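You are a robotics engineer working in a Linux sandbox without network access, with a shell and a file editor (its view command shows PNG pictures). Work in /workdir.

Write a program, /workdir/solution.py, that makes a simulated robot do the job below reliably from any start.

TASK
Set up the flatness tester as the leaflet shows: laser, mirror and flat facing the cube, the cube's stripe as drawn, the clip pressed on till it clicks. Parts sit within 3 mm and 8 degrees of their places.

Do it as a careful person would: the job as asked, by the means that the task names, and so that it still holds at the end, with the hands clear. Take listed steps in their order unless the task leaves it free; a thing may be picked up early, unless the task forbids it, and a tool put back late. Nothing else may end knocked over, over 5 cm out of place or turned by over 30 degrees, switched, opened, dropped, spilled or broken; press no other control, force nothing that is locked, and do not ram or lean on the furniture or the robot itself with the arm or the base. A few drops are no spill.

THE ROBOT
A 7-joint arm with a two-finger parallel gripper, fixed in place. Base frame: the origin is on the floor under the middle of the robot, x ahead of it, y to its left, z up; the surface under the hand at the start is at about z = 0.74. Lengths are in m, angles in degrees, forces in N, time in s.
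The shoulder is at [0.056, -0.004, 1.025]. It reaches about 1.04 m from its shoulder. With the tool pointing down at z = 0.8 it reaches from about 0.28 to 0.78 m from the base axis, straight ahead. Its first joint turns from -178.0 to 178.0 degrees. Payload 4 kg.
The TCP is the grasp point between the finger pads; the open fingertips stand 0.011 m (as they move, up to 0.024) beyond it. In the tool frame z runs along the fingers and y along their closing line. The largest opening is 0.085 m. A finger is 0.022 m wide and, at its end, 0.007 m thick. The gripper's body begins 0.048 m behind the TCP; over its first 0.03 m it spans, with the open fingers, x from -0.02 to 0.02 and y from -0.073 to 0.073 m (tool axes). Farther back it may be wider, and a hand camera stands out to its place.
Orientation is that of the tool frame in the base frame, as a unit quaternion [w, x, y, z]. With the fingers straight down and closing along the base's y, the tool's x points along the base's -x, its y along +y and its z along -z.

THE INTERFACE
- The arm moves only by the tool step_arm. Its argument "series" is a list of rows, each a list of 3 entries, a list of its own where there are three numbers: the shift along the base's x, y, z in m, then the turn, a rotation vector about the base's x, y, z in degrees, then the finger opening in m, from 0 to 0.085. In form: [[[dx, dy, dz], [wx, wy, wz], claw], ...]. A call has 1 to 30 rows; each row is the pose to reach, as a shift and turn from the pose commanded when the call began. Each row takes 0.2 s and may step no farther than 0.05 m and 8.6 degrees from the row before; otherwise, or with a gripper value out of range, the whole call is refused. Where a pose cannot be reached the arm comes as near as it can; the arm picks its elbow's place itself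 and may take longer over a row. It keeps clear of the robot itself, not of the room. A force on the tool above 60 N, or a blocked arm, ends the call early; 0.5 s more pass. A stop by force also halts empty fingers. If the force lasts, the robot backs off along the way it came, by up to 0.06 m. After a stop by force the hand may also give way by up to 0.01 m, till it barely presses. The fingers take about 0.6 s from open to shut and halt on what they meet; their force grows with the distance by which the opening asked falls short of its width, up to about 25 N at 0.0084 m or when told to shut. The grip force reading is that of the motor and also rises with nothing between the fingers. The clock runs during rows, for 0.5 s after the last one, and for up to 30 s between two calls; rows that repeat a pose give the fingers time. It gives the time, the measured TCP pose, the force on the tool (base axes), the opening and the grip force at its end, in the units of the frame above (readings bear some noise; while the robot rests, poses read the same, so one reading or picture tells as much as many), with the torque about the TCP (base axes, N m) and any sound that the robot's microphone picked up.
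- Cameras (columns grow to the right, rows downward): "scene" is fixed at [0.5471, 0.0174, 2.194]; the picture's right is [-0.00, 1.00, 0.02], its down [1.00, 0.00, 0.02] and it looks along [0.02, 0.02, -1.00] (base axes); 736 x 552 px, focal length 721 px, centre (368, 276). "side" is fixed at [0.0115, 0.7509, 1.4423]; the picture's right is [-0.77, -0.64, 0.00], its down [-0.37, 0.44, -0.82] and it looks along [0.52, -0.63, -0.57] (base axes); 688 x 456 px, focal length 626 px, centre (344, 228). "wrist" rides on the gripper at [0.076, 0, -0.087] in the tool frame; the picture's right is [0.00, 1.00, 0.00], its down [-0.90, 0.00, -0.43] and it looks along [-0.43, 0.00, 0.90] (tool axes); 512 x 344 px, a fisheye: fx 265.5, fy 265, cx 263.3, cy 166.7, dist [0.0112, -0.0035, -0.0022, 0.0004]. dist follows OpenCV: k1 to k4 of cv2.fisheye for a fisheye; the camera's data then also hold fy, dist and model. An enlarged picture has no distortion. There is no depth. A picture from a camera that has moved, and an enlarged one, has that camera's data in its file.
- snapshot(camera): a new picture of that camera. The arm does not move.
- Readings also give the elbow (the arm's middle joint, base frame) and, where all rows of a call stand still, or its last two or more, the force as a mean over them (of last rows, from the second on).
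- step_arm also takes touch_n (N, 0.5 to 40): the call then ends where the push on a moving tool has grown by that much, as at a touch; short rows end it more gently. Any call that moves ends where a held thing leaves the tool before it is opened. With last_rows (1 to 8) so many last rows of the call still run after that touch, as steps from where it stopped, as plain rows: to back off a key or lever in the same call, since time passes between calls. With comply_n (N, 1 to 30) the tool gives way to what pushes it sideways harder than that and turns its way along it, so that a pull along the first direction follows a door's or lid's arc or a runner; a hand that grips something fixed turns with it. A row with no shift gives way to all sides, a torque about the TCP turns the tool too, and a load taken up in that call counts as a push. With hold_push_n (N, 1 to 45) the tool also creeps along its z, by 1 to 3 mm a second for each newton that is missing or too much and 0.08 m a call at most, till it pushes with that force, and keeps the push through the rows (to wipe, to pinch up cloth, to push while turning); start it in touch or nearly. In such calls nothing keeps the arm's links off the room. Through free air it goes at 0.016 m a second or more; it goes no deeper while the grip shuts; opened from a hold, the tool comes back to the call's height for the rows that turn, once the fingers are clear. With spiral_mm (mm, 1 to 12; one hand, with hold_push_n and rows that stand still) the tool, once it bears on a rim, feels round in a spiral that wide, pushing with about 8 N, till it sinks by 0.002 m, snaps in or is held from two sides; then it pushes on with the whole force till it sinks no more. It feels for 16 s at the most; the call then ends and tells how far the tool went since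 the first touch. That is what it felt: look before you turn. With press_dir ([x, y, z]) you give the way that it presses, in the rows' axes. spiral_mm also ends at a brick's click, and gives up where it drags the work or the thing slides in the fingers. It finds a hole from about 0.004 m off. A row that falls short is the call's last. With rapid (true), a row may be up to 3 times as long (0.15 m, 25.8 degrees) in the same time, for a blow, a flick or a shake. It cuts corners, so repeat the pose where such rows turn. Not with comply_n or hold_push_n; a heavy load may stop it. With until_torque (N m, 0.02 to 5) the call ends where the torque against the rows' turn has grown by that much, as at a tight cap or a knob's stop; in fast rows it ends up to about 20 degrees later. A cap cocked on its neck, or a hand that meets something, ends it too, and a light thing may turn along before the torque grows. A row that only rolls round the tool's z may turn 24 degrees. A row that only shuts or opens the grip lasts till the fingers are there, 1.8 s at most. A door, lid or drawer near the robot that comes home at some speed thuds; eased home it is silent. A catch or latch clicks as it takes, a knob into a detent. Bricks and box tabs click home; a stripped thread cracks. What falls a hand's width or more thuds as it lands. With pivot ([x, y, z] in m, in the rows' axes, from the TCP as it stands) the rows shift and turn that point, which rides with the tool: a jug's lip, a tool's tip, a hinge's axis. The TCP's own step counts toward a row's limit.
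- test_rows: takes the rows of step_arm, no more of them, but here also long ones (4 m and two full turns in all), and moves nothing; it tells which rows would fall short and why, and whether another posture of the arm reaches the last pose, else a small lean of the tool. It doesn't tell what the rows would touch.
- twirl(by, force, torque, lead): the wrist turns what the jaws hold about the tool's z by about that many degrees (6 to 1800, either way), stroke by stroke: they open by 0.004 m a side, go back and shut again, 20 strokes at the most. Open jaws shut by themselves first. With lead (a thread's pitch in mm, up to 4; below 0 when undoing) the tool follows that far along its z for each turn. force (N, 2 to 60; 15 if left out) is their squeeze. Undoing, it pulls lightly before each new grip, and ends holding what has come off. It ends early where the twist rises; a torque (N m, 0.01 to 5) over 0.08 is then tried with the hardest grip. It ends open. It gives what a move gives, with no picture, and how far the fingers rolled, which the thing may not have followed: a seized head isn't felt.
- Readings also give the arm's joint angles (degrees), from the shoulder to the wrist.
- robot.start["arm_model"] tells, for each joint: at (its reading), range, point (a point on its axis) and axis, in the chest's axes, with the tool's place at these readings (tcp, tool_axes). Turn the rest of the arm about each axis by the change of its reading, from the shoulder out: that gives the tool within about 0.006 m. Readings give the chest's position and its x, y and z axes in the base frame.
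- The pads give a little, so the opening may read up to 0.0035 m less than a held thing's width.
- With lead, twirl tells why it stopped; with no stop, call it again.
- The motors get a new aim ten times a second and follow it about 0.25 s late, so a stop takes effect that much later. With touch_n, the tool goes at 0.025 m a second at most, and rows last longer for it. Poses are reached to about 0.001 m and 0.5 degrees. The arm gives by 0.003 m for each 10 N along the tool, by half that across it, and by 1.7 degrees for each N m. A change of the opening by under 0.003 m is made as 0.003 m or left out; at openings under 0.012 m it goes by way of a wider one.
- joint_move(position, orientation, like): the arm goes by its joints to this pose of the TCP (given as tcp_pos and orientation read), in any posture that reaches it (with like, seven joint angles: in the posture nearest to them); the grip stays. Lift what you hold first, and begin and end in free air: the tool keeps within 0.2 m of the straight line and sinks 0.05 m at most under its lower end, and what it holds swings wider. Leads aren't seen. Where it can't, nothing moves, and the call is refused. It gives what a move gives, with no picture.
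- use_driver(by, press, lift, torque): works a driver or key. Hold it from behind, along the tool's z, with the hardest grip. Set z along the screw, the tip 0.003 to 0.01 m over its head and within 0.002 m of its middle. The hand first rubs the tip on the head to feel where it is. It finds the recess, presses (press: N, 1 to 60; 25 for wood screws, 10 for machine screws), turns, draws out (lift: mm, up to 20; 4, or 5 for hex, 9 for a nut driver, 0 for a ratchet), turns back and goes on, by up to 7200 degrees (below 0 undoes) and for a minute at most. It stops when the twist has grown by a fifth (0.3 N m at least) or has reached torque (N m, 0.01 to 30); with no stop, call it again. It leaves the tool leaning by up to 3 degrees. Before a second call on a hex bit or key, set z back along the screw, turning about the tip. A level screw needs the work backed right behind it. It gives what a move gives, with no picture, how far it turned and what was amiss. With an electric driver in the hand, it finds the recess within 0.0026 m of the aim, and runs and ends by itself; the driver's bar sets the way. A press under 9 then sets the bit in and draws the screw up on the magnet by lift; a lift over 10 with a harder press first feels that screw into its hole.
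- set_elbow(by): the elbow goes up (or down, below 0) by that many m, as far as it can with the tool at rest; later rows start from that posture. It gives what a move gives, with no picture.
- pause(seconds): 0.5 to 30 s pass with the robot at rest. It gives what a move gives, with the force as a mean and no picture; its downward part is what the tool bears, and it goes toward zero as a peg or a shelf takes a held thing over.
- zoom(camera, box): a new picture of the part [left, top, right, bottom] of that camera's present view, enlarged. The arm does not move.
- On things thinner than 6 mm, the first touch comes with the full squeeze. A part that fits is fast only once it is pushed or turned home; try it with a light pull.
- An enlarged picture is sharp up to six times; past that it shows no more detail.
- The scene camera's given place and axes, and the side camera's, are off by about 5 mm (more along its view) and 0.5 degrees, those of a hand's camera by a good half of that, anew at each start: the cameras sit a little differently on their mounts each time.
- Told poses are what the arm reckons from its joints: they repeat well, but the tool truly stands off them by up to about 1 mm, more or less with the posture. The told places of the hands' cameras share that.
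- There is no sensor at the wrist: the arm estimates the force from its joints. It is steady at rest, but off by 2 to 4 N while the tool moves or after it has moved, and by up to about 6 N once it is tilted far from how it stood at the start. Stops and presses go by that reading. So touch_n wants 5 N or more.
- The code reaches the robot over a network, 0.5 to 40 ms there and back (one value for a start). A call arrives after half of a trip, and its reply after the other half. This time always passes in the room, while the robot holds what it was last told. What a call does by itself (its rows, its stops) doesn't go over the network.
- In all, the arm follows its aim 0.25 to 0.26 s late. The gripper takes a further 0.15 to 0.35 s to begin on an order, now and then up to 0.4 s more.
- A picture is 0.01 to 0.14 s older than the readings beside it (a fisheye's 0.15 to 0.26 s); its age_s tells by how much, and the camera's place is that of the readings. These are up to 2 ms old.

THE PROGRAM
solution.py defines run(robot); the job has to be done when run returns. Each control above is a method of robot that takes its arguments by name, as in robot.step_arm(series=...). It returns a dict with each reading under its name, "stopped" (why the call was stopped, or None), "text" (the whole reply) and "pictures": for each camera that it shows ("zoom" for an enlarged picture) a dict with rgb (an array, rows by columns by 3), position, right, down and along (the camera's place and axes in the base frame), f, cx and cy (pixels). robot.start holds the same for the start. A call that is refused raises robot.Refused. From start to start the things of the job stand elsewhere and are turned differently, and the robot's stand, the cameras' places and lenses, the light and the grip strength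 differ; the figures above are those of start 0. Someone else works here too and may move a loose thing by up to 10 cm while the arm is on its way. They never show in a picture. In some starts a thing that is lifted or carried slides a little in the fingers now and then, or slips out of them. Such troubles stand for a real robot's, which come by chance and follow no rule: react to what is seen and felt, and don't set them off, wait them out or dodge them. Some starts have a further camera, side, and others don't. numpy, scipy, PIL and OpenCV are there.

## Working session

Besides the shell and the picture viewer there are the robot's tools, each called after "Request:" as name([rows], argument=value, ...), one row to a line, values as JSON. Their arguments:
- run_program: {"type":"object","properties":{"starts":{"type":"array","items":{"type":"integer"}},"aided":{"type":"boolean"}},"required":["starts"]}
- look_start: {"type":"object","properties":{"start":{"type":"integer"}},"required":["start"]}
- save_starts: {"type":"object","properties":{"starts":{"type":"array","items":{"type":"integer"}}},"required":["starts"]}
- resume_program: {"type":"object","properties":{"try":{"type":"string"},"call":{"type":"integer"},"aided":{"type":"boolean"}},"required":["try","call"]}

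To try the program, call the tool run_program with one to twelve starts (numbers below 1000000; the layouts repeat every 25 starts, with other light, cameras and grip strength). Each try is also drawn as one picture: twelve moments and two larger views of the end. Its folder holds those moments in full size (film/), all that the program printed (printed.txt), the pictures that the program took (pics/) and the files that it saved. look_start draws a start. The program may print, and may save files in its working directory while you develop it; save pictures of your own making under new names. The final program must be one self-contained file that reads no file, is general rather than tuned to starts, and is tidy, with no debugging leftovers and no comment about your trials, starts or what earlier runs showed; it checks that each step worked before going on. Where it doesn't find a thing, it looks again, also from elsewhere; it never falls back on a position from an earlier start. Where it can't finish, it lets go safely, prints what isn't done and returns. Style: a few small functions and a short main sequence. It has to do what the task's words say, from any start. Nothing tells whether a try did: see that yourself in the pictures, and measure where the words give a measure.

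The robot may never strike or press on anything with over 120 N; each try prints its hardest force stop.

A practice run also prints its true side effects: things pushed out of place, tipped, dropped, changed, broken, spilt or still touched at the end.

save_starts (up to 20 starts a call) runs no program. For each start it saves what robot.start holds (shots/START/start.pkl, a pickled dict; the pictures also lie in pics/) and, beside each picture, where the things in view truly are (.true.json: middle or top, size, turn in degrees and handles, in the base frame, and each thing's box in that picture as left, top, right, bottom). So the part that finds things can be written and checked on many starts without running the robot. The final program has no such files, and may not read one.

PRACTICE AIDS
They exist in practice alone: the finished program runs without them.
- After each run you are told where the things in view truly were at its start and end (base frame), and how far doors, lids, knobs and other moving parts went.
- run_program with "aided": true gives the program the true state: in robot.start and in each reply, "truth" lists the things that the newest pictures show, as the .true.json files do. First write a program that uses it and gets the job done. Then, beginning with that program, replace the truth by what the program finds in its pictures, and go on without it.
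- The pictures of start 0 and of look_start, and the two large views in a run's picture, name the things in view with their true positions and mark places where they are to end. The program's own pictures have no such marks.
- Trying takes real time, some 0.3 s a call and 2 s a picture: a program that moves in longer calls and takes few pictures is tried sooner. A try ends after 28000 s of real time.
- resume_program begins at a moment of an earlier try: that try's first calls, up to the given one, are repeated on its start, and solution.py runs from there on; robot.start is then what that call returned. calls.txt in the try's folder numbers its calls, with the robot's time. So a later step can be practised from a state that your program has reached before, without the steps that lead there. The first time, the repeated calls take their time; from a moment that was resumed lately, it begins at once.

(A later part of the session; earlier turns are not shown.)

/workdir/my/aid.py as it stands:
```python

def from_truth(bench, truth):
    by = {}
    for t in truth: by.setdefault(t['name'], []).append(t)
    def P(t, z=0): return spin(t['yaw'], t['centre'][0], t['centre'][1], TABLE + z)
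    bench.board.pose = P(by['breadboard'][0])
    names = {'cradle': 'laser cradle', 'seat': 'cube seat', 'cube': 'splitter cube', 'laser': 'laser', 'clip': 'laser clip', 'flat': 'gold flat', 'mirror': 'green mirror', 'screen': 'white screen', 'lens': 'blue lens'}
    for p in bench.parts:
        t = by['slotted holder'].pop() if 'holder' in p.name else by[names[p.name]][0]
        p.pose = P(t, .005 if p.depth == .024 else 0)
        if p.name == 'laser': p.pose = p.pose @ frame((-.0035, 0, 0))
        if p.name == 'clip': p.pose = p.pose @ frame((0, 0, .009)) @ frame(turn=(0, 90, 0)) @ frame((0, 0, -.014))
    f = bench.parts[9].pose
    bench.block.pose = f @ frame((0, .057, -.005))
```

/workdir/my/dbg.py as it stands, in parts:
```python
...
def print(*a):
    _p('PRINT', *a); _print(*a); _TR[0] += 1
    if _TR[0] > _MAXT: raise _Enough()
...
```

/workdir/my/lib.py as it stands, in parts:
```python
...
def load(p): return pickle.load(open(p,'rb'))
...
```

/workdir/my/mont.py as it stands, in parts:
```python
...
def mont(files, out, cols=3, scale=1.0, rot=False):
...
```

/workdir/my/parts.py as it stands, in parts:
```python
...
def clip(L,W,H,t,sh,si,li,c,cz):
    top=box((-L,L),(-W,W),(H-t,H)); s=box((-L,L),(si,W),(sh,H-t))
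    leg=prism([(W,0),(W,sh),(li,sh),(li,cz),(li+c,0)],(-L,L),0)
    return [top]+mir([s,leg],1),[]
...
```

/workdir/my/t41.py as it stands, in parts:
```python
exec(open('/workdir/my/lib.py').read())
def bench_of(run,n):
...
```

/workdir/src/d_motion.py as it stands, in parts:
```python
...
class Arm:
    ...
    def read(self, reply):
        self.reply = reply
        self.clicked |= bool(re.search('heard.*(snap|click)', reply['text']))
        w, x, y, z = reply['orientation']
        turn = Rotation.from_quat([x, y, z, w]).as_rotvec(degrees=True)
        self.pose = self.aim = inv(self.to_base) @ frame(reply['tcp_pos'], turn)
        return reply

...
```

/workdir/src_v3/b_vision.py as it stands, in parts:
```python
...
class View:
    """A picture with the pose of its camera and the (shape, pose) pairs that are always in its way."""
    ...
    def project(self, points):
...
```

Request:
run_program(starts=[47,147,39,72])

```text
start 47: the program ran to its end; ended at 884 s after 413 calls; force stops 0; side effects: none; picture: runs/029_start47/film.png
truly, at the start (base frame, m): breadboard middle [0.406, -0.563, 0.752], turned -137.0 degrees; slotted holder middle [-0.022, -0.628, 0.757], turned -92.0 degrees; gold flat middle [0.201, -0.671, 0.768], turned -154.0 degrees; slotted holder middle [0.088, -0.494, 0.757], turned -32.0 degrees; blue lens middle [0.218, -0.705, 0.768], turned -154.0 degrees; slotted holder middle [0.349, -0.849, 0.757], turned 96.0 degrees; white screen middle [0.234, -0.74, 0.768], turned -154.0 degrees; slotted holder middle [0.124, -0.604, 0.757], turned -123.0 degrees; green mirror middle [0.251, -0.774, 0.768], turned -154.0 degrees; cube seat middle [0.174, -0.486, 0.753], turned -77.0 degrees; splitter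 cube middle [0.546, -0.388, 0.752], turned 156.0 degrees; laser cradle middle [0.303, -0.398, 0.756], turned -179.0 degrees; laser middle [0.667, -0.356, 0.752], turned 142.0 degrees; laser clip middle [0.303, -0.311, 0.749], turned 139.0 degrees; green plug middle [0.494, -0.122, 0.747], turned -45.0 degrees; blue plug middle [0.527, -0.156, 0.747], turned -45.0 degrees
truly, at the end (base frame, m): breadboard middle [0.406, -0.563, 0.752], turned -137.0 degrees; slotted holder middle [0.336, -0.532, 0.773], turned -137.0 degrees; gold flat middle [0.432, -0.635, 0.789], turned -137.0 degrees; slotted holder middle [0.327, -0.637, 0.773], turned 133.0 degrees; blue lens middle [0.43, -0.541, 0.789], turned 133.0 degrees; slotted holder middle [0.43, -0.541, 0.773], turned -47.0 degrees; white screen middle [0.336, -0.532, 0.789], turned -137.0 degrees; slotted holder middle [0.431, -0.635, 0.773], turned 43.0 degrees; green mirror middle [0.326, -0.638, 0.789], turned 133.0 degrees; cube seat middle [0.383, -0.583, 0.769], turned -137.0 degrees; splitter cube middle [0.383, -0.584, 0.788], turned 43.0 degrees; laser cradle middle [0.477, -0.496, 0.772], turned -138.0 degrees; laser middle [0.474, -0.498, 0.788], turned -138.0 degrees; laser clip middle [0.477, -0.496, 0.79], turned 42.0 degrees; slotted block middle [0.226, -0.722, 0.749], turned -154.0 degrees
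Looking again: the laser did not come up
The flatness tester is set up.

start 147: the program ran to its end; ended at 920 s after 429 calls; force stops 0; side effects: none; picture: runs/029_start147/film.png
truly, at the start (base frame, m): breadboard middle [0.406, -0.563, 0.752], turned -137.0 degrees; slotted holder middle [-0.022, -0.628, 0.757], turned -92.0 degrees; gold flat middle [0.201, -0.671, 0.768], turned -154.0 degrees; slotted holder middle [0.088, -0.494, 0.757], turned -32.0 degrees; blue lens middle [0.218, -0.705, 0.768], turned -154.0 degrees; slotted holder middle [0.349, -0.848, 0.757], turned 96.0 degrees; white screen middle [0.235, -0.74, 0.768], turned -154.0 degrees; slotted holder middle [0.124, -0.604, 0.757], turned -123.0 degrees; green mirror middle [0.251, -0.774, 0.768], turned -154.0 degrees; cube seat middle [0.174, -0.486, 0.753], turned -77.0 degrees; splitter cube middle [0.546, -0.388, 0.752], turned 156.0 degrees; laser cradle middle [0.304, -0.398, 0.756], turned -179.0 degrees; laser middle [0.667, -0.356, 0.752], turned 142.0 degrees; laser clip middle [0.303, -0.311, 0.749], turned 139.0 degrees; green plug middle [0.494, -0.122, 0.747], turned -45.0 degrees; blue plug middle [0.528, -0.156, 0.747], turned -45.0 degrees
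truly, at the end (base frame, m): breadboard middle [0.406, -0.563, 0.752], turned -137.0 degrees; slotted holder middle [0.336, -0.533, 0.773], turned 43.0 degrees; gold flat middle [0.432, -0.635, 0.789], turned -137.0 degrees; slotted holder middle [0.432, -0.635, 0.773], turned 43.0 degrees; blue lens middle [0.43, -0.541, 0.789], turned -47.0 degrees; slotted holder middle [0.43, -0.541, 0.773], turned -47.0 degrees; white screen middle [0.336, -0.533, 0.789], turned -137.0 degrees; slotted holder middle [0.327, -0.637, 0.773], turned 133.0 degrees; green mirror middle [0.327, -0.638, 0.789], turned 133.0 degrees; cube seat middle [0.384, -0.584, 0.769], turned -137.0 degrees; splitter cube middle [0.384, -0.584, 0.788], turned 43.0 degrees; laser cradle middle [0.478, -0.496, 0.772], turned -137.0 degrees; laser middle [0.475, -0.497, 0.788], turned -137.0 degrees; laser clip middle [0.478, -0.496, 0.79], turned 44.0 degrees; slotted block middle [0.226, -0.722, 0.749], turned -154.0 degrees
Looking again: the laser is not where it was
The flatness tester is set up.

start 39: the program ran to its end; ended at 832 s after 405 calls; force stops 0; side effects: none; picture: runs/029_start39/film.png
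truly, at the start (base frame, m): breadboard middle [0.626, 0.076, 0.752], turned -89.0 degrees; slotted holder middle [0.814, -0.197, 0.757], turned 169.0 degrees; gold flat middle [0.61, -0.16, 0.768], turned -121.0 degrees; slotted holder middle [0.458, -0.093, 0.757], turned -79.0 degrees; blue lens middle [0.642, -0.18, 0.768], turned -121.0 degrees; slotted holder middle [0.351, -0.129, 0.757], turned 151.0 degrees; white screen middle [0.675, -0.2, 0.768], turned -121.0 degrees; slotted holder middle [0.525, -0.189, 0.757], turned 145.0 degrees; green mirror middle [0.707, -0.219, 0.768], turned -121.0 degrees; cube seat middle [0.763, 0.303, 0.753], turned -91.0 degrees; splitter cube middle [0.309, 0.182, 0.752], turned 146.0 degrees; laser cradle middle [0.474, 0.172, 0.756], turned -40.0 degrees; laser middle [0.432, 0.07, 0.752], turned 125.0 degrees; laser clip middle [0.61, 0.326, 0.749], turned -116.0 degrees; blue plug middle [0.433, 0.413, 0.747], turned 0.0 degrees; green plug middle [0.386, 0.413, 0.747], turned 0.0 degrees
truly, at the end (base frame, m): breadboard middle [0.626, 0.076, 0.752], turned -89.0 degrees; slotted holder middle [0.626, 0.109, 0.773], turned -179.0 degrees; gold flat middle [0.697, 0.047, 0.789], turned -89.0 degrees; slotted holder middle [0.627, -0.032, 0.773], turned 1.0 degrees; blue lens middle [0.626, 0.109, 0.789], turned -179.0 degrees; slotted holder middle [0.557, 0.044, 0.773], turned 91.0 degrees; white screen middle [0.557, 0.044, 0.789], turned -89.0 degrees; slotted holder middle [0.697, 0.047, 0.773], turned -89.0 degrees; green mirror middle [0.627, -0.033, 0.789], turned -179.0 degrees; cube seat middle [0.627, 0.046, 0.769], turned -89.0 degrees; splitter cube middle [0.627, 0.046, 0.788], turned 91.0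 degrees; laser cradle middle [0.625, 0.174, 0.772], turned -89.0 degrees; laser middle [0.624, 0.17, 0.788], turned -88.0 degrees; laser clip middle [0.625, 0.174, 0.79], turned -89.0 degrees; slotted block middle [0.659, -0.19, 0.749], turned -121.0 degrees; leaflet middle [0.859, 0.048, 0.873], turned -93.0 degrees
Looking again: the screen holder is not where it was
The flatness tester is set up.

start 72: the program ran to its end; ended at 922 s after 429 calls; force stops 0; side effects: none; picture: runs/029_start72/film.png
truly, at the start (base frame, m): breadboard middle [0.406, -0.563, 0.752], turned -137.0 degrees; slotted holder middle [-0.022, -0.628, 0.757], turned -92.0 degrees; gold flat middle [0.201, -0.671, 0.768], turned -154.0 degrees; slotted holder middle [0.088, -0.494, 0.757], turned -32.0 degrees; blue lens middle [0.218, -0.705, 0.768], turned -154.0 degrees; slotted holder middle [0.349, -0.848, 0.757], turned 96.0 degrees; white screen middle [0.235, -0.74, 0.768], turned -154.0 degrees; slotted holder middle [0.124, -0.604, 0.757], turned -123.0 degrees; green mirror middle [0.251, -0.774, 0.768], turned -154.0 degrees; cube seat middle [0.174, -0.486, 0.753], turned -77.0 degrees; splitter cube middle [0.546, -0.388, 0.752], turned 156.0 degrees; laser cradle middle [0.304, -0.398, 0.756], turned -179.0 degrees; laser middle [0.667, -0.356, 0.752], turned 142.0 degrees; laser clip middle [0.303, -0.311, 0.749], turned 139.0 degrees; slotted block middle [0.226, -0.722, 0.749], turned -154.0 degrees
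truly, at the end (base frame, m): breadboard middle [0.406, -0.563, 0.752], turned -137.0 degrees; slotted holder middle [0.336, -0.533, 0.773], turned -137.0 degrees; gold flat middle [0.432, -0.635, 0.789], turned -137.0 degrees; slotted holder middle [0.432, -0.635, 0.773], turned 43.0 degrees; blue lens middle [0.43, -0.54, 0.789], turned 134.0 degrees; slotted holder middle [0.43, -0.54, 0.773], turned -46.0 degrees; white screen middle [0.336, -0.533, 0.789], turned -137.0 degrees; slotted holder middle [0.327, -0.637, 0.773], turned -47.0 degrees; green mirror middle [0.327, -0.637, 0.789], turned 133.0 degrees; cube seat middle [0.384, -0.583, 0.769], turned -137.0 degrees; splitter cube middle [0.385, -0.582, 0.791], turned -137.0 degrees; laser cradle middle [0.477, -0.496, 0.772], turned -138.0 degrees; laser middle [0.475, -0.498, 0.788], turned -139.0 degrees; laser clip middle [0.477, -0.496, 0.79], turned 42.0 degrees; slotted block middle [0.226, -0.722, 0.749], turned -154.0 degrees
The flatness tester is set up.
```

```bash
cd /workdir; grep -n -A42 'INSTALL cube' runs/029_start72/log.txt | cut -c1-230 | head -60; grep -n 'CUBE' runs/029_start72/log.txt | cut -c1-200 | tail -5
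```

```text
248:[ 692] INSTALL cube
249-[ 693]  plan cube axis 1 costs 0.6 [('0.0', 0.0, [-136.0, 0.0, -0.0]), ('0.0', 0.0, [-68.0, 0.0, -0.0])] tcp [-0.   0.  34.7] [721.1  86.9 774.5] [-68.5   0.   -0.3] (True,)
250-[ 693] PICK cube
251-[ 693] TAKE_HOLD cube
252-[ 695]    mv10 [599.  309.3 796.8] [-137    1    0] e [-0.3  0.3 -0.1] 0.4 F [-0.6, 0.9, 0.8] w35.3 J [-32  56  15  65 -14  61  23] t461  
253-[ 697]  fit#59 locate CUBE score 0.92/225 [599.  309.3 739.8] [-136.1    0.5   -0.1] moved [-0.4  0.1  0.3] [-0.1 -0.1 -0. ]
254-[ 698]    mv2 [598.9 309.3 796.7] [-136    1    0] e [ 0.1  0.2 -0.1] 0.3 F [-0.1, 1.3, 1.1] w35.3 J [-32  56  15  65 -14  60  23] t462  
255-[ 700]    mv6 [598.9 308.9 773.8] [-136    1    0] e [ 0.1 -0.1 -0.7] 0.3 F [0.7, 0.6, 0.9] w35.3 J [-32  58  14  66 -15  58  23] t464 {'touch_n': 10} 
256-[ 702]    mv2 [599.  308.9 774. ] [-136    1    0] e [ 0.2 -0.1 -0.3] 0.2 F [0.5, 0.6, 1.2] w24.8 J [-32  58  14  66 -15  58  23] t465  
257-[ 703]    mv3 [599.2 309.  794.6] [-136    1    0] e [0.3 0.1 0.4] 0.1 F [0.5, 1.7, -0.3] w24.8 J [-32  56  14  65 -14  60  23] t466  
258-[ 703] INSERT
259-[ 708]    mv13 [721.6  87.1 842.7] [-68   0   0] e [0.1 0.1 0.1] 0.2 F [0.0, -0.2, 0.6] w24.8 J [-61  60  -1  44   1  76 104] t469  
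260-[ 710] MEASURE_HELD
261-[ 710]  fit#60 best CUBE score 0.73/158 [-0.6 -0.4 35.5] [-179.8    0.1 -179.8] moved [ 2.9 -0.3 -3.4] [-0.  0. -0.]
262-[ 710]  fit#61 best CUBE score 0.77/175 [ 0.3 -0.6 34.4] [-179.9    0.8 -179.9] moved [ 3.9 -0.5 -4.6] [ 0.  -0.7 -0.1]
263-[ 710]  -> held True [-0.6 -0.4 35.5] [-179.8    0.1 -179.8]
264-[ 710]  fit#62 line_up SEAT score 0.81/235 [721.9  86.2 755.3] [-68.6  -0.1  -0.3] moved [ 0.8 -0.6  0.2] [-0.1 -0.  -0.1]
265-[ 713]    mv3 [722.2  86.9 820.9] [-68   0   0] e [-0.1 -0.   0.6] 0.2 F [0.5, 1.0, -0.2] w24.8 J [-62  61  -1  47   1  72 104] t471  
266-[ 716]    mv7 [722.2  87.2 809.6] [-68   0   0] e [-0.1  0.2  0.8] 0.2 F [0.2, 1.0, 2.9] w24.8 J [-62  62  -1  47   1  71 104] t473 {'touch_n': 8} 
267-[ 716] RELEASE
268-[ 719]    mv2 [722.1  86.9 808.4] [-68   0   0] e [-0.2 -0.2 -0.6] 0.2 F [0.6, 0.9, 1.8] w35.7 J [-62  62  -1  47   1  71 104] t474  
269-[ 720]    mv3 [721.8  86.8 832.5] [-68   0   0] e [-0.4 -0.2 -0.3] 0.1 F [-0.6, 0.8, 1.2] w35.7 J [-62  60  -1  46   1  73 104] t476  
270-[ 721]    mv4 [725.7  75.1 862.3] [-70   0   0] e [-0.4  0.1 -0.1] 0.3 F [-0.8, 0.4, 1.8] w35.7 J [-62  60  -1  43   1  78 103] t477  
271-[ 723]  fit#63 locate CUBE score 0.95/204 [722.4  87.7 776.5] [-68.6   0.2   0.2] moved [0.4 1.4 1.8] [ 0.2 -0.1 -0.1]
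272-[ 723] INSTALL laser
273-[ 724]  plan laser axis 1 costs 3.7 [('0.1', 0.0, [-150.0, 10.0, 0.0]), ('0.1', 0.5, [-69.0, 10.0, 0.0])] tcp [24.8  0.  40.9] [674.3 205.8 774.9] [-68.5  -0.    0. ] (True,)
274-[ 724] PICK laser
275-[ 724] TAKE_HOLD laser
276-[ 727]    mv14 [595.6 424.1 796.8] [-150   10    0] e [ 0.1  0.4 -0.8] 0.4 F [0.6, 0.1, 0.3] w35.7 J [-22  58  18  62 -17  53   2] t481  
277-[ 728]  fit#64 locate LASER score 0.71/193 [616.6 435.3 738. ] [-149.7   -0.    -0. ] moved [-0.4 -0.9 -1.9] [0.  0.  0.2]
278-[ 730]    mv2 [594.7 422.5 797.5] [-150   10    0] e [-0.5 -0.2  0.7] 0.2 F [0.2, -0.2, 0.0] w35.7 J [-22  58  18  62 -17  53   2] t482  
279-[ 731]    mv5 [595.  422.7 778.6] [-150   10    0] e [-0.2  0.  -0.3] 0.3 F [0.7, -0.7, 0.8] w35.7 J [-22  59  17  63 -18  51   2] t484 {'touch_n': 10} 
280-[ 734]    mv2 [595.  422.7 778.8] [-150   10    0] e [-0.1  0.   0. ] 0.2 F [0.8, -0.8, 1.2] w23.9 J [-22  59  17  63 -18  51   2] t486  
281-[ 736]    mv3 [595.2 422.3 798.3] [-150   10    0] e [ 0.2 -0.4 -0.5] 0.1 F [0.1, 0.7, -1.1] w23.9 J [-22  58  18  62 -17  53   2] t487  
282-[ 736] INSERT
283-[ 742]    mv14 [683.1 182.7 855.8] [-69  10   0] e [-0.3  0.2  0.3] 0.5 F [-1.4, 1.3, -0.2] w23.9 J [-60  58  -8  49  -3  75  99] t490  
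284-[ 744] MEASURE_HELD
285-[ 744]  fit#65 best LASER score 0.78/228 [18.7 -0.2 42.8] [ 180.     9.9 -179.7] moved [ 3.8 -0.4 -6.8] [-0.  -0.  -0.1]
286-[ 744]  fit#66 best LASER score 0.77/222 [18.7 -0.2 42.8] [ 180.     9.9 -179.7] moved [ 3.8 -0.4 -6.8] [-0.  -0.  -0.1]
287-[ 744]  -> held True [18.7 -0.2 42.8] [ 180.     9.9 -179.7]
288-[ 744]  fit#67 line_up CRADLE score 0.78/95 [674.9 206.4 756.6] [-68.8  -0.    0. ] moved [0.6 0.6 1.2] [-0.   0.  -0.3]
289-[ 747]    mv3 [684.5 182.3 831.4] [-69  10   0] e [-0.1 -0.2  0.4] 0.3 F [-0.3, 0.5, -1.9] w23.9 J [-60  59  -8  50  -3  72  99] t492  
290-[ 751]    mv10 [685.  182.5 814.7] [-69  10   0] e [0.4 0.  1.2] 0.2 F [-0.6, 1.1, 2.2] w23.9 J [-59  61  -6  51  -5  70 100] t494 {'touch_n': 8} 
261:[ 710]  fit#60 best CUBE score 0.73/158 [-0.6 -0.4 35.5] [-179.8    0.1 -179.8] moved [ 2.9 -0.3 -3.4] [-0.  0. -0.]
262:[ 710]  fit#61 best CUBE score 0.77/175 [ 0.3 -0.6 34.4] [-179.9    0.8 -179.9] moved [ 3.9 -0.5 -4.6] [ 0.  -0.7 -0.1]
271:[ 723]  fit#63 locate CUBE score 0.95/204 [722.4  87.7 776.5] [-68.6   0.2   0.2] moved [0.4 1.4 1.8] [ 0.2 -0.1 -0.1]
621:[1409]  fit#138 locate CUBE score 0.61/91 [722.8  86.  776.3] [-68.2   0.    0.2] moved [-0.  -2.3 -0.8] [-0.1 -0.1  0.3]
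622:[1411]  fit#139 lean CUBE score 0.61/91 [722.9  85.8 776.5] [-68.4  -0.4   0.4] moved [ 0.1 -0.1  0.2] [-0.3 -0.3 -0.1]
```

```bash
cd /workdir; for s in 47 147 39 72; do echo == $s; grep -A14 'PUSH' runs/029_start$s/log.txt | cut -c1-200 | grep -v 'fit#.*lean' | head -16; done
```

```text
== 47
[ 984] PUSH lens holder
[1032]    mv2 [646.8 -22.8 847.4] [-170    0    0] e [ 0.1  0.2 -0.3] 0.2 F [-1.3, 0.1, -1.2] w0.0 J [-62  48   3  71  -2  61  14] t661  
[1037]    mv10 [ 931.  -168.   831.7] [144  31 -21] e [-0.  -0.2 -0.6] 0.3 F [-0.2, -1.9, -1.0] w0.0 J [-73  72   6  32 -20  42  -6] t663  
[1040]    mv9 [ 931.4 -167.8  792.2] [144  31 -21] e [ 0.3  0.  -0.1] 0.3 F [-0.4, -0.5, -1.2] w0.0 J [-73  75   5  33 -20  38  -5] t666 {'touch_n': 8} 
[1044]    mv11 [ 887.8 -150.4  792.6] [144  31 -21] e [ 0.2 -0.6  0.3] 0.3 F [-0.1, -1.2, -1.8] w0.0 J [-74  66   1  53 -21  26  -1] t668 {'touch_n': 10} 
[1045]    mv2 [ 894.3 -153.   792.9] [144  31 -20] e [0.1 0.  0.3] 0.2 F [-0.6, -0.7, -1.4] w0.0 J [-73  67   2  50 -21  28  -1] t669  
[1047]    mv6 [ 894.5 -153.3  853.1] [144  31 -21] e [ 0.2 -0.2  0.2] 0.2 F [-0.4, -0.2, -1.6] w0.0 J [-73  63   4  49 -20  34  -4] t671  
[1047] FIND lens holder
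[1047] LOOK_AROUND
[1049]    mv8 [843.4 -75.3 901.3] [130  30   0] e [0.1 0.1 0.1] 0.3 F [-0.3, -0.1, -1.8] w84.8 J [-46  65  43  37 -17  64 -46] t673  
[1053]    mv7 [ 810.4 -131.7  901.1] [170  30   0] e [-0.3  0.3 -0.1] 0.4 F [0.0, 0.4, -1.9] w84.8 J [-63  50  16  65 -19  37  12] t675  
[1059]    mv17 [ 822.2 -197.   901.2] [-150   30    0] e [ 0.2 -0.8 -0. ] 0.3 F [-0.3, -0.8, -1.8] w84.8 J [-85  63  -2  35 -24  65  61] t679  
[1064] IDENTIFY lens holder
[1072]    mv25 [ 850.8 -109.2  818.1] [140  40   0] e [-0.4  0.   0.1] 0.3 F [-1.2, -0.5, -0.7] w84.8 J [-44  66  37  61  -9  29 -42] t689  
[1074]  fit#86 locate HOLDER score 0.75/282 [ 901.6 -152.6  739.7] [141.1  -0.1   0.2] moved [-0.9 -0.3 -0.1] [  -0.1    0.3 -180. ]
== 147
[ 968] PUSH lens holder
[1009]    mv2 [641.9  82.6 847.6] [-160    0    0] e [ 0.1  0.  -0.2] 0.1 F [-0.7, -0.8, -0.5] w0.0 J [-66  48  -6  71   5  61   9] t657  
[1013]    mv10 [946.8  -7.5 833.3] [159  31 -20] e [ 0.2  0.1 -0.3] 0.3 F [-0.3, -1.3, -0.2] w0.0 J [-77  73  -5  29 -11  44  -4] t660  
[1016]    mv9 [946.3  -7.4 793.7] [159  31 -20] e [-0.4  0.2  0.1] 0.2 F [0.1, 0.2, 0.3] w0.0 J [-77  76  -5  31 -12  39  -2] t662 {'touch_n': 8} 
[1019]    mv11 [899.9  -7.3 794. ] [159  31 -20] e [0.3 0.4 0.4] 0.2 F [0.0, -1.4, -1.0] w0.0 J [-79  67  -8  52 -12  27   1] t665 {'touch_n': 10} 
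[1020]    mv2 [906.5  -7.1 793.7] [159  31 -20] e [-0.4  0.2 -0.3] 0.0 F [-1.1, -0.3, -0.7] w0.0 J [-78  68  -8  49 -12  29   1] t666  
[1022]    mv5 [906.1  -6.9 853.8] [159  31 -20] e [-0.3  0.2  0.1] 0.0 F [0.2, -0.7, -0.1] w0.0 J [-78  64  -6  48 -12  35  -1] t667  
[1022] FIND lens holder
[1022] LOOK_AROUND
[1026]    mv16 [843.5  57.7 901.6] [140  30   0] e [-0.1  0.2  0.4] 0.3 F [0.0, -1.3, -0.1] w84.8 J [-52  63  21  37   5  63 -54] t671  
[1031]    mv8 [821.2  -4.6 901. ] [-180   30    0] e [-0.1 -0.7 -0.2] 0.3 F [-0.5, -0.6, -0.9] w84.8 J [-74  50  -5  65   7  35  -4] t674  
[1036]    mv17 [844.  -65.3 901. ] [-140   30    0] e [ 0.4 -0.1 -0.2] 0.2 F [0.3, -0.6, 1.1] w84.8 J [-90  65 -21  35  -6  64  55] t678  
[1041] IDENTIFY lens holder
[1049]    mv24 [858.6  29.7 818. ] [150  40   0] e [-0.5  0.1 -0.2] 0.2 F [-0.6, -1.5, -1.1] w84.8 J [-51  63  21  60  18  30 -58] t687  
[1050]  fit#89 locate HOLDER score 0.72/271 [915.6  -5.2 740.2] [158.5  -0.2   0.1] moved [-1.4 -1.2  0.2] [  -0.3    0.3 -179.9]
== 39
[ 958] PUSH lens holder
[1063]    mv2 [545.6  23.6 847.3] [-180    0    0] e [ 0.2 -0.1 -0.4] 0.3 F [-0.3, -1.5, -1.6] w0.0 J [ 7 36  4 95 -3 49  0] t649  
[1068]    mv15 [ 798.2 -231.3  833.1] [176  26 -16] e [-0.6 -0.6 -0.4] 0.5 F [-1.7, -0.1, -0.6] w0.0 J [-28  65 -10  44 -19  55  36] t653  
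[1070]    mv9 [ 799.2 -230.7  793.3] [176  26 -16] e [ 0.4 -0.1 -0.2] 0.2 F [-1.9, 0.9, 0.8] w0.0 J [-28  68 -11  45 -19  52  38] t655 {'touch_n': 8} 
[1074]    mv11 [ 751.7 -230.5  793.4] [176  26 -16] e [-0.1  0.2 -0.1] 0.2 F [-0.3, 1.2, 1.4] w0.0 J [-32  62 -14  60 -20  44  43] t658 {'touch_n': 10} 
[1076]    mv2 [ 758.3 -230.6  793. ] [176  26 -16] e [-0.4 -0.1 -0.4] 0.0 F [-2.1, 0.5, 1.3] w0.0 J [-32  63 -13  58 -20  45  42] t659  
[1078]    mv5 [ 758.6 -230.7  853.6] [176  26 -16] e [ 0.3 -0.1  0.6] 0.0 F [-1.4, -0.6, 0.1] w0.0 J [-31  58 -12  56 -19  51  39] t660  
[1078] FIND lens holder
[1078] LOOK_AROUND
[1083]    mv23 [ 749.  -134.4  901.5] [100  30   0] e [0.2 0.3 0.3] 0.2 F [-2.0, -1.1, -1.2] w85.1 J [ 16  60  36  47  -2  70 -76] t666  
[1090]    mv24 [ 671.2 -245.9  901.4] [-170   30    0] e [-0.2 -0.8  0.2] 0.4 F [-1.8, 0.0, -0.6] w85.1 J [-30  40  -4  84 -29  36  61] t671  
[1094]    mv7 [ 692.4 -289.8  901.4] [-140   30    0] e [0.2 0.1 0.2] 0.2 F [-1.8, 0.0, 0.6] w85.1 J [-39  56 -11  52 -22  66  84] t673  
[1099] IDENTIFY lens holder
[1107]    mv18 [ 741.9 -218.2  828.7] [160  10   0] e [ 0.4 -0.3  0.3] 0.2 F [-0.8, 0.2, 0.8] w85.1 J [ -8  60  19  49 -18  62   6] t681  
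[1109]  fit#93 locate HOLDER score 0.77/295 [ 765.4 -226.7  740.9] [-20.3  -0.3   0. ] moved [ 0.4 -0.2  1.2] [-0.2 -0.3 -0.1]
== 72
[1014] PUSH lens holder
[1050]    mv2 [645.   56.1 847.2] [-160    0    0] e [ 0.1 -0.2 -0.3] 0.2 F [-0.4, 0.4, 1.9] w0.0 J [-55  48  15  71 -13  62  23] t681  
[1053]    mv10 [945.8 -46.3 832.1] [159  31 -20] e [ 0.5 -0.   0.2] 0.2 F [1.6, 0.5, 0.1] w0.0 J [-74  74  12  28 -33  47   6] t684  
[1057]    mv10 [945.5 -46.9 792.2] [159  31 -20] e [ 0.2 -0.6  0.3] 0.3 F [0.7, 0.5, 0.3] w0.0 J [-74  76  11  29 -33  43   8] t686 {'touch_n': 8} 
[1062]    mv11 [897.8 -46.4 792.2] [159  31 -20] e [-0.4 -0.1  0.3] 0.3 F [0.8, 0.8, 0.1] w0.0 J [-74  67   7  51 -38  32  19] t689 {'touch_n': 10} 
[1063]    mv2 [904.3 -46.3 791.7] [159  31 -20] e [-0.5  0.1 -0.5] 0.0 F [0.3, 1.6, 0.9] w0.0 J [-74  68   8  49 -38  33  18] t690  
[1065]    mv5 [904.9 -46.5 851.5] [159  32 -20] e [ 0.6 -0.2 -0.2] 0.2 F [0.4, 1.0, 0.3] w0.0 J [-73  64  10  47 -36  39  14] t692  
[1065] FIND lens holder
[1065] LOOK_AROUND
[1070]    mv17 [841.6  18.9 901.6] [140  30   0] e [-0.7  0.1  0.4] 0.2 F [1.3, 1.1, 0.9] w85.3 J [-48  62  35  42 -10  59 -45] t696  
[1074]    mv8 [820.1 -42.9 901. ] [180  30   0] e [ 0.1 -0.4 -0.2] 0.2 F [0.8, 0.1, 0.4] w85.3 J [-70  50   6  65 -12  36  12] t698  
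[1077]    mv8 [ 824.9 -118.3  882.3] [-140   40    0] e [ 0.3  0.3 -0.2] 0.2 F [0.2, 1.3, -0.3] w85.3 J [-100   64  -28   50  -13   50   69] t700  
[1082] IDENTIFY lens holder
[1089]    mv27 [861.3  -2.3 818. ] [140  40   0] e [0.1 0.3 0. ] 0.4 F [1.4, 1.3, 2.2] w85.3 J [-48  67  26  53  14  39 -64] t710  
[1091]  fit#95 locate HOLDER score 0.77/344 [912.  -44.5 739.5] [158.5  -0.3  -0.1] moved [-0.5  1.1 -0.4] [  0.2  -0.2 179.9]
```

```bash
cd /workdir; cat my/mont.py | head -20; d=runs/029_start72; ls $d/f06[0-3]* $d/f13[6-9]*; python3 - <<'E'
import cv2,glob,numpy as np
d='/workdir/runs/029_start72/'
fs=[glob.glob(d+f'f{n:03d}_*')[0] for n in (60,62,63,137,138,139)]
ims=[cv2.resize(cv2.imread(f),(520,520)) for f in fs]
cv2.imwrite('/workdir/my/m1.png',np.vstack([np.hstack(ims[:3]),np.hstack(ims[3:])]))
E
sed -n 600,640p $d/log.txt | cut -c1-190
```

```text
import sys, cv2, numpy as np
def mont(files, out, cols=3, scale=1.0, rot=False):
    ims=[cv2.imread(f) if isinstance(f,str) else f for f in files]
    ims=[cv2.resize(i,None,fx=scale,fy=scale,interpolation=cv2.INTER_AREA if scale<1 else cv2.INTER_CUBIC) for i in ims]
    if rot: ims=[cv2.rotate(i,cv2.ROTATE_180) for i in ims]
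    h=max(i.shape[0] for i in ims); w=max(i.shape[1] for i in ims)
    rows=(len(ims)+cols-1)//cols
    M=np.zeros((rows*h,cols*w,3),np.uint8)
    for k,i in enumerate(ims):
        M[k//cols*h:k//cols*h+i.shape[0],k%cols*w:k%cols*w+i.shape[1]]=i
    cv2.imwrite(out,M)
if __name__=='__main__':
    mont(sys.argv[4:],sys.argv[1],int(sys.argv[2]),float(sys.argv[3]))
runs/029_start72/f060_best_CUBE.jpg
runs/029_start72/f061_best_CUBE.jpg
runs/029_start72/f062_line_up_SEAT.jpg
runs/029_start72/f063_locate_CUBE.jpg
runs/029_start72/f136_locate_CRADLE.jpg
runs/029_start72/f137_locate_SEAT.jpg
runs/029_start72/f138_locate_CUBE.jpg
runs/029_start72/f139_lean_CUBE.jpg
[1374]  fit#129 locate LASER score 0.65/162 [675.5 206.7 775.6] [-67.2  -0.1   7.6] moved [ 0.2 -0.4 -0.8] [-0.1 -0.2  1.3]
[1375]  fit#130 lean LASER score 0.85/272 [676.1 207.  775.5] [-68.6   0.1  11.2] moved [-0.2 -0.  -0.2] [ 1.6 -3.3 -1.4]
[1376]  fit#131 roll LASER score 0.85/272 [676.1 207.  775.5] [-68.6   0.1  11.2] moved [-0. -0.  0.] [  4.2 -10.3   0. ]
[1376] TAKE_HOLD laser
[1380]    mv5 [687.1 173.1 834.1] [111   0   0] e [0.3 0.1 0.4] 0.4 F [-0.2, 0.5, -0.2] w33.6 J [-48  58  15  53 -13  71 -78] t875  
[1381]  fit#132 locate LASER score 0.86/263 [676.  207.1 775.6] [-68.6  -0.1  11.2] moved [-0.   0.1  0.1] [-0.2 -0.1 -0. ]
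[1382]    mv2 [687.  173.2 833.9] [112   0   0] e [ 0.3  0.  -0.2] 0.2 F [-0.6, 0.5, -0.4] w33.6 J [-48  58  14  53 -13  71 -77] t876  
[1384]    mv9 [686.7 173.3 795. ] [112   0   0] e [-0.1  0.2 -0.6] 0.2 F [-0.1, 0.6, 1.0] w33.6 J [-47  60  14  55 -14  66 -77] t879 {'touch_n': 10} 
[1386]    mv2 [686.6 173.1 795.1] [112   0   0] e [-0.1 -0.1 -0.3] 0.4 F [0.2, 1.0, 0.9] w23.9 J [-48  60  14  56 -14  66 -76] t880  
[1389]    mv2 [685.8 173.  795.5] [111   0  -2] e [0.3 0.1 0.5] 0.1 F [0.4, -0.7, 1.0] w23.9 J [-47  59  14  58 -14  63 -76] t881  
[1391]    mv2 [685.  172.6 795.6] [111   0  -2] e [-0.6 -0.3  0.5] 0.1 F [0.0, 1.4, 1.0] w34.4 J [-47  59  14  58 -14  63 -76] t882  
[1392]    mv3 [686.1 172.9 818.8] [111   0  -2] e [ 0.6  0.1 -0.5] 0.1 F [0.0, 1.6, 0.5] w34.4 J [-47  57  15  57 -14  66 -76] t883  
[1394]    mv5 [671.4 214.4 862.2] [110   0   0] e [ 0.4  0.2 -0.2] 0.2 F [-0.1, 0.9, 0.8] w34.4 J [-43  56  16  52 -13  74 -82] t885  
[1395]  fit#133 locate LASER score 0.63/138 [675.3 207.4 775.8] [-71.1   0.1  -0.2] moved [1.3 1.1 0.4] [-0.   0.3 -2.5]
[1397]  fit#134 lean LASER score 0.81/232 [674.4 207.  776. ] [-70.3   0.1  -3.7] moved [-0.2 -0.1  0.2] [-1.1  3.4  0.8]
[1397]  fit#135 roll LASER score 0.81/233 [674.3 207.  776. ] [-70.3   0.1  -3.7] moved [-0.  0. -0.] [-1.1  3.5 -0. ]
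[1401]    mv3 [670.5 218.  847.9] [110   0   0] e [-0.1  0.   0.1] 0.2 F [0.2, 1.1, 0.4] w34.4 J [-43  56  16  53 -14  72 -82] t889  
[1403]  fit#136 locate CRADLE score 0.82/118 [674.8 206.9 755.9] [-69.7   0.1   0.1] moved [ 0.2  0.2 -1.1] [ 0.1 -0.  -1. ]
[1405]    mv7 [718.   97.7 843.6] [110   0   0] e [-0.3 -0.5  0. ] 0.2 F [0.2, 1.0, 1.9] w34.4 J [-55  60  16  47 -14  75 -72] t891  
[1406]  fit#137 locate SEAT score 0.88/249 [722.   88.3 756.4] [-68.1   0.2   0.1] moved [-0.4  1.3  0.6] [0.3 0.  0.4]
[1408]    mv3 [718.5  99.6 864.8] [110   0   0] e [-0.1  0.   0.1] 0.2 F [0.1, 1.1, 1.1] w34.4 J [-55  59  16  45 -14  78 -72] t892  
[1409]  fit#138 locate CUBE score 0.61/91 [722.8  86.  776.3] [-68.2   0.    0.2] moved [-0.  -2.3 -0.8] [-0.1 -0.1  0.3]
[1411]  fit#139 lean CUBE score 0.61/91 [722.9  85.8 776.5] [-68.4  -0.4   0.4] moved [ 0.1 -0.1  0.2] [-0.3 -0.3 -0.1]
[1414]    mv5 [671.9 215.7 863.3] [110   0   0] e [-0.3  0.5  0.4] 0.1 F [-0.9, 1.6, 0.5] w34.4 J [-44  56  14  51 -12  74 -83] t896  
[1416]  fit#140 locate LASER score 0.79/219 [674.3 206.7 776.1] [-70.2   0.1  -3.8] moved [-0.  -0.3  0.2] [-0.   0.1  0.1]
[1417]    mv3 [670.7 218.6 863.9] [110   0   0] e [ 0.   0.  -0.4] 0.1 F [-0.7, 1.6, 0.5] w34.4 J [-43  56  14  51 -13  74 -83] t897  
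[1419]  fit#141 locate CLIP score 0.89/152 [674.7 207.1 774.4] [-69.7  -1.2   0.2] moved [-0.2  0.1 -0.9] [-0.4 -0.2 -1.2]
[1422]    mv8 [780.5  94.6 860.7] [ 70 -20   0] e [ 0.2 -0.3 -0.2] 0.2 F [-1.0, 0.9, -0.2] w34.4 J [ -65   63   12   38  -31   75 -101] t900  
[1423]  fit#142 locate HOLDER score 0.86/316 [787.9 113.1 756.1] [-68.6   0.1   0.2] moved [ 0.9 -0.2  0.7] [ 0.1 -0.1  0.3]
[1425]    mv5 [749.7  11.5 863.5] [ 70 -10   0] e [0.1 0.  0.3] 0.4 F [-0.4, -0.2, 0.4] w34.4 J [-67  61  17  42 -25  78 -98] t902  
[1427]  fit#143 locate HOLDER score 0.88/318 [750.6  15.3 755.9] [-158.6   -0.    -0.3] moved [-0.3  0.1  0.3] [ 0.3  0.1 -0.1]
[1429]    mv5 [659.9  72.3 861.7] [70  0  0] e [-0.5  0.  -0.3] 0.3 F [0.6, 0.8, 1.9] w34.4 J [ -51   50   22   66  -18   68 -105] t903  
[1430]  fit#144 locate HOLDER score 0.86/211 [656.8  63.1 754.8] [-68.7  -0.1  -0.3] moved [ 0.5  2.1 -0.3] [-0.1  0.2 -0.1]
[1433]    mv5 [702.9 157.6 862.7] [70  0  0] e [-0.3  0.1  0.4] 0.4 F [0.3, 0.6, 0.5] w34.4 J [ -47   59   23   46  -20   78 -115] t905  
[1434]  fit#145 locate HOLDER score 0.85/269 [698.8 146.4 755.6] [22.   0.   0.3] moved [-0.2  0.1  0.3] [0.2 0.1 0.1]
[1436]    mv5 [783.2  99.6 864.2] [ 70 -20   0] e [0.5 0.1 0.2] 0.2 F [-0.3, 1.4, -0.4] w34.4 J [ -65   64   13   37  -32   75 -101] t907  
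[1438]  fit#146 locate FACED_PLATE score 0.85/205 [787.9 113.1 766.4] [-68.6  -0.   -0.1] moved [0.3 0.  0. ] [-0.1 -0.1 -0. ]
[1440]    mv5 [751.   14.5 865.2] [ 70 -10   0] e [0.6 0.1 0.2] 0.2 F [-0.4, 1.8, -0.3] w34.4 J [-66  60  18  42 -26  78 -98] t909  
[1441]  fit#147 locate FACED_PLATE score 0.86/140 [751.   15.5 766.1] [-158.5    0.1   -0.4] moved [ 0.1 -0.3  0.1] [ 0.  -0.1  0. ]
[1443]    mv5 [661.9  72.2 863.5] [70  0  0] e [ 0.1  0.2 -0.4] 0.2 F [0.2, 0.6, 1.0] w34.4 J [ -52   50   22   65  -18   68 -106] t911  
[1445]  fit#148 locate CLEAR_PLATE score 0.84/179 [657.6  61.7 765.3] [-68.7   0.    0.2] moved [-0.1  1.  -0.6] [ 0.1 -0.   0.1]
```

View /workdir/my/m1.png

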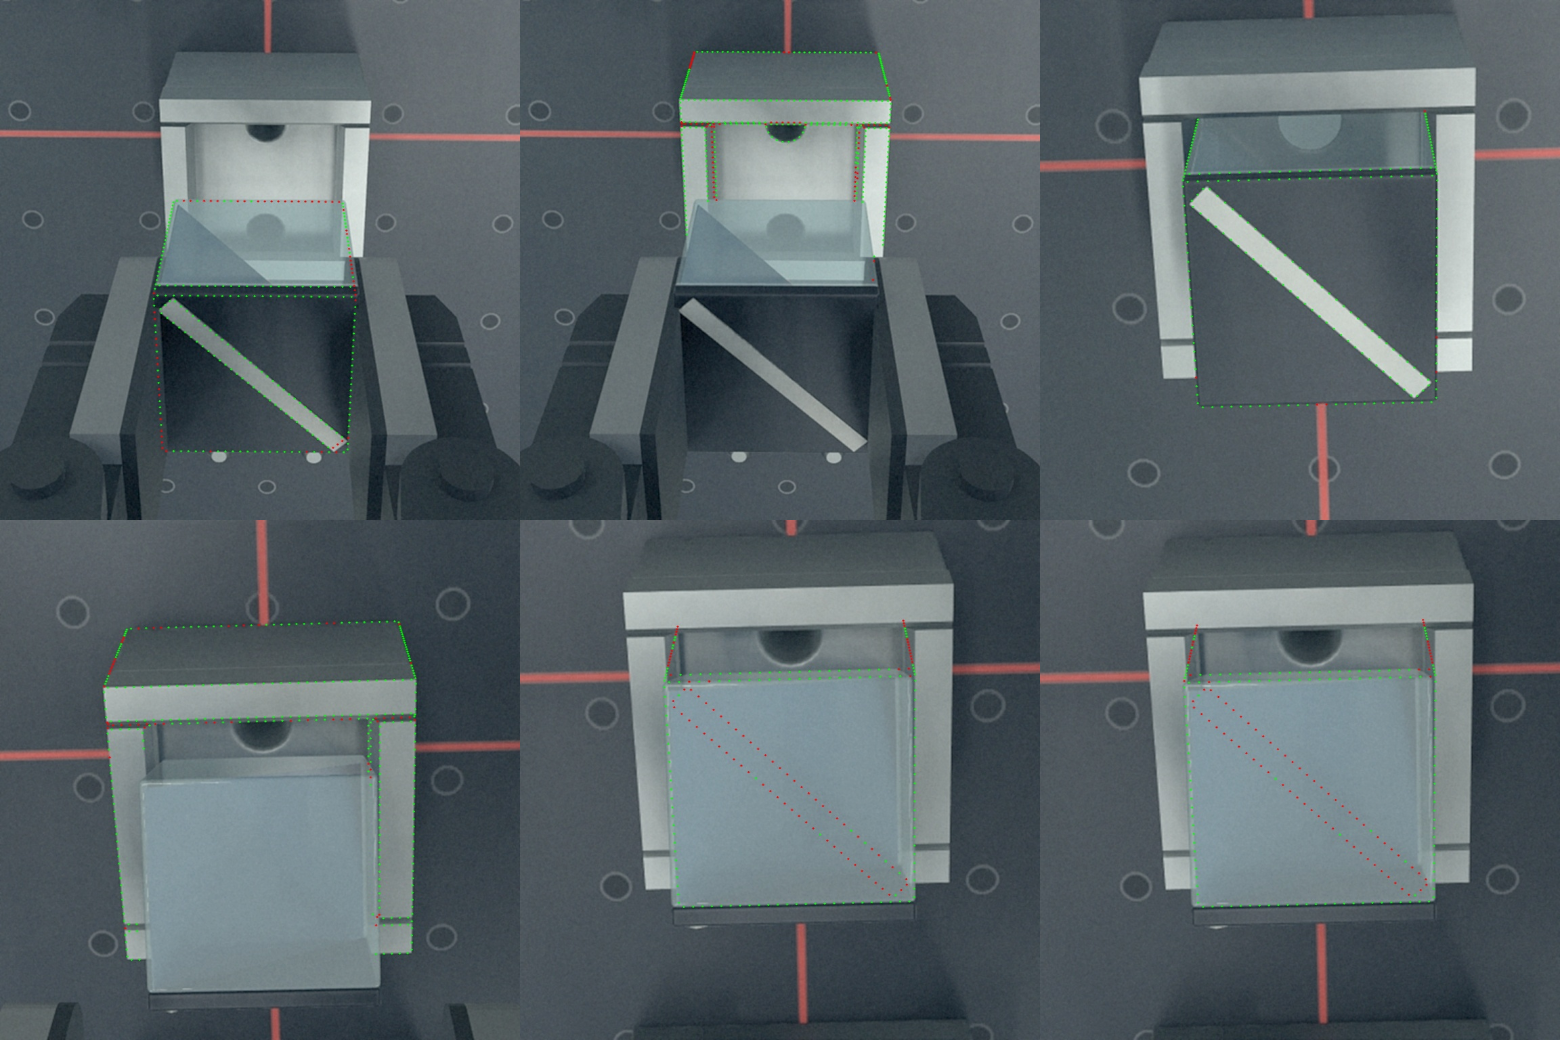

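```bash
cd /workdir; cat > my/t45.py <<'E'
__name__='x'
exec(open('/workdir/my/lib.py').read())
F=load('/workdir/runs/029_start72/fits.pkl'); ims=[]; last=None
c=np.array([.7224,.087,.788])
for f in F:
    if f['n']<63 or f['pic'] is last: continue
    last=f['pic']; v=View(f['pic'],f['cam']); px=v.project(c[None])[0]; h,w=v.rgb.shape[:2]
    if -60<px[0]<w+60 and -60<px[1]<h+60 and (inv(f['cam'])@np.r_[c,1])[2]>0:
        im=cv2.resize(np.ascontiguousarray(f['pic']['rgb'][...,::-1]),(260,260)); im=np.clip(255*(im/255.)**.7,0,255).astype(np.uint8)
        cv2.circle(im,tuple((px*260/w).astype(int)),3,(0,0,255),-1)
        cv2.putText(im,f"{f['n']} {f['caller']} {f['name']}",(3,14),0,.45,(0,255,255),1); ims.append(im)
print(len(ims)); mont(ims,'/workdir/my/m1.png',6)
E
python3 my/t45.py; grep -n 'INSTALL\|plan \|heard' runs/029_start72/log.txt | cut -c1-230
```

```text
7
200:[ 632] INSTALL cradle
201:[ 633]  plan cradle axis 0 costs 1.1 [('0.0', 0.0, [159.0, -5.0, 0.0]), ('0.0', 0.0, [-158.0, -5.0, 0.0])] tcp [ 0.  -1.8 36.6] [674.9 206.1 755.7] [111.5   0.    0. ] (True,)
224:[ 663] INSTALL seat
225:[ 664]  plan seat axis 0 costs 0.6 [('0.0', 0.0, [-99.0, -0.0, -0.0]), ('0.0', 0.0, [-159.0, 0.0, 0.0])] tcp [ 0.   0.  35.9] [721.1  87.3 756. ] [-68.5  -0.    0. ] (True,)
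248:[ 692] INSTALL cube
249:[ 693]  plan cube axis 1 costs 0.6 [('0.0', 0.0, [-136.0, 0.0, -0.0]), ('0.0', 0.0, [-68.0, 0.0, -0.0])] tcp [-0.   0.  34.7] [721.1  86.9 774.5] [-68.5   0.   -0.3] (True,)
272:[ 723] INSTALL laser
273:[ 724]  plan laser axis 1 costs 3.7 [('0.1', 0.0, [-150.0, 10.0, 0.0]), ('0.1', 0.5, [-69.0, 10.0, 0.0])] tcp [24.8  0.  40.9] [674.3 205.8 774.9] [-68.5  -0.    0. ] (True,)
297:[ 758] INSTALL clip
298:[ 769]  plan clip axis 1 costs 0.8 [('0.1', 0.0, [-153.0, -5.0, 0.0]), ('0.0', 0.0, [120.0, -5.0, 0.0])] tcp [20.7  0.  12.1] [491.  113.9 749. ] [-60. -90.   0.] (False,)
320:[ 822]  plan clip axis 1 costs 2.8 [('2.6', 0.7, [-60.0, -45.0, -0.0]), ('2.6', 1.2, [111.0, 45.0, -0.0])] tcp [19.   0.  38.6] [674.9 206.4 775.8] [111.2   0.   -0. ] (True,)
350:[ 882]    mv2 [674.9 207.5 828.3] [105   0   0] e [ 0.2 -0.4  8. ] 0.5 F [-3.0, 3.9, 17.4] w0.0 J [-35  61  40  55 -36  74 -76] t582  ['heard: snap']
355:[ 889] INSTALL flat holder
356:[ 890]  plan flat holder axis 0 costs 0.4 [('1.0', 0.0, [123.0, 10.0, 0.0]), ('0.1', 0.0, [-158.0, 10.0, -0.0])] tcp [ 0.  -3.  34.2] [786.2 112.7 754.7] [-68.4   0.    0. ] (True,)
379:[ 924] INSTALL mirror holder
380:[ 924]  plan mirror holder axis 0 costs 0.3 [('0.0', 0.0, [-145.0, 0.0, 0.0]), ('0.0', 0.0, [-69.0, -0.0, 0.0])] tcp [ 0.   0.  26.4] [749.4  14.6 754.9] [-158.6    0.     0. ] (True,)
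403:[ 960] INSTALL screen holder
404:[ 961]  plan screen holder axis 0 costs 0.3 [('0.0', 0.0, [-114.0, 0.0, 0.0]), ('0.0', 0.0, [-159.0, -0.0, 0.0])] tcp [ 0.   0.  26.4] [656.9  61.6 755.9] [-68.6  -0.   -0. ] (True,)
427:[ 998] INSTALL lens holder
448:[1109]  plan lens holder axis 1 costs 2.7 [('1.1', 0.5, [158.0, 30.0, -0.0]), ('1.1', 0.0, [100.0, 30.0, 0.0])] tcp [23.1  0.  40.9] [500.  -8. 740.] [100.   0.   0.] (False,)
470:[1160]  plan lens holder axis 0 costs 0.4 [('0.0', 0.0, [-170.0, -5.0, 0.0]), ('0.0', 0.0, [111.0, -5.0, -0.0])] tcp [ 0.  -1.5 34.4] [698.2 144.8 755.8] [21.5 -0.  -0. ] (True,)
493:[1199] INSTALL flat
494:[1200]  plan flat axis 0 costs 1.6 [('0.1', 0.0, [-176.0, 10.0, 0.0]), ('0.1', 0.5, [-159.0, 10.0, 0.0])] tcp [ 0.  -5.4 53.7] [787.3 114.  766. ] [-68.5  -0.    0.2] (True,)
517:[1241] INSTALL mirror
518:[1241]  plan mirror axis 0 costs 2.0 [('0.5', 0.0, [-176.0, 20.0, 0.0]), ('0.5', 0.5, [112.0, 20.0, -0.0])] tcp [ 0.  -3.1 55. ] [751.   14.2 765.9] [-158.3    0.1    0.1] (True,)
541:[1280] INSTALL screen
542:[1281]  plan screen axis 0 costs 1.7 [('0.3', 0.0, [-176.0, 16.0, 0.0]), ('0.4', 0.5, [-158.0, 15.0, 0.0])] tcp [ 0.   0.2 53.2] [656.7  62.2 764.9] [-68.3  -0.    0.1] (True,)
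574:[1335] INSTALL lens
575:[1335]  plan lens axis 0 costs 1.3 [('0.2', 0.0, [-176.0, 5.0, -0.0]), ('0.0', 0.5, [112.0, 5.0, 0.0])] tcp [ 0.   2.5 52.1] [699.2 146.5 765.6] [21.9  0.   0.1] (True,)
```

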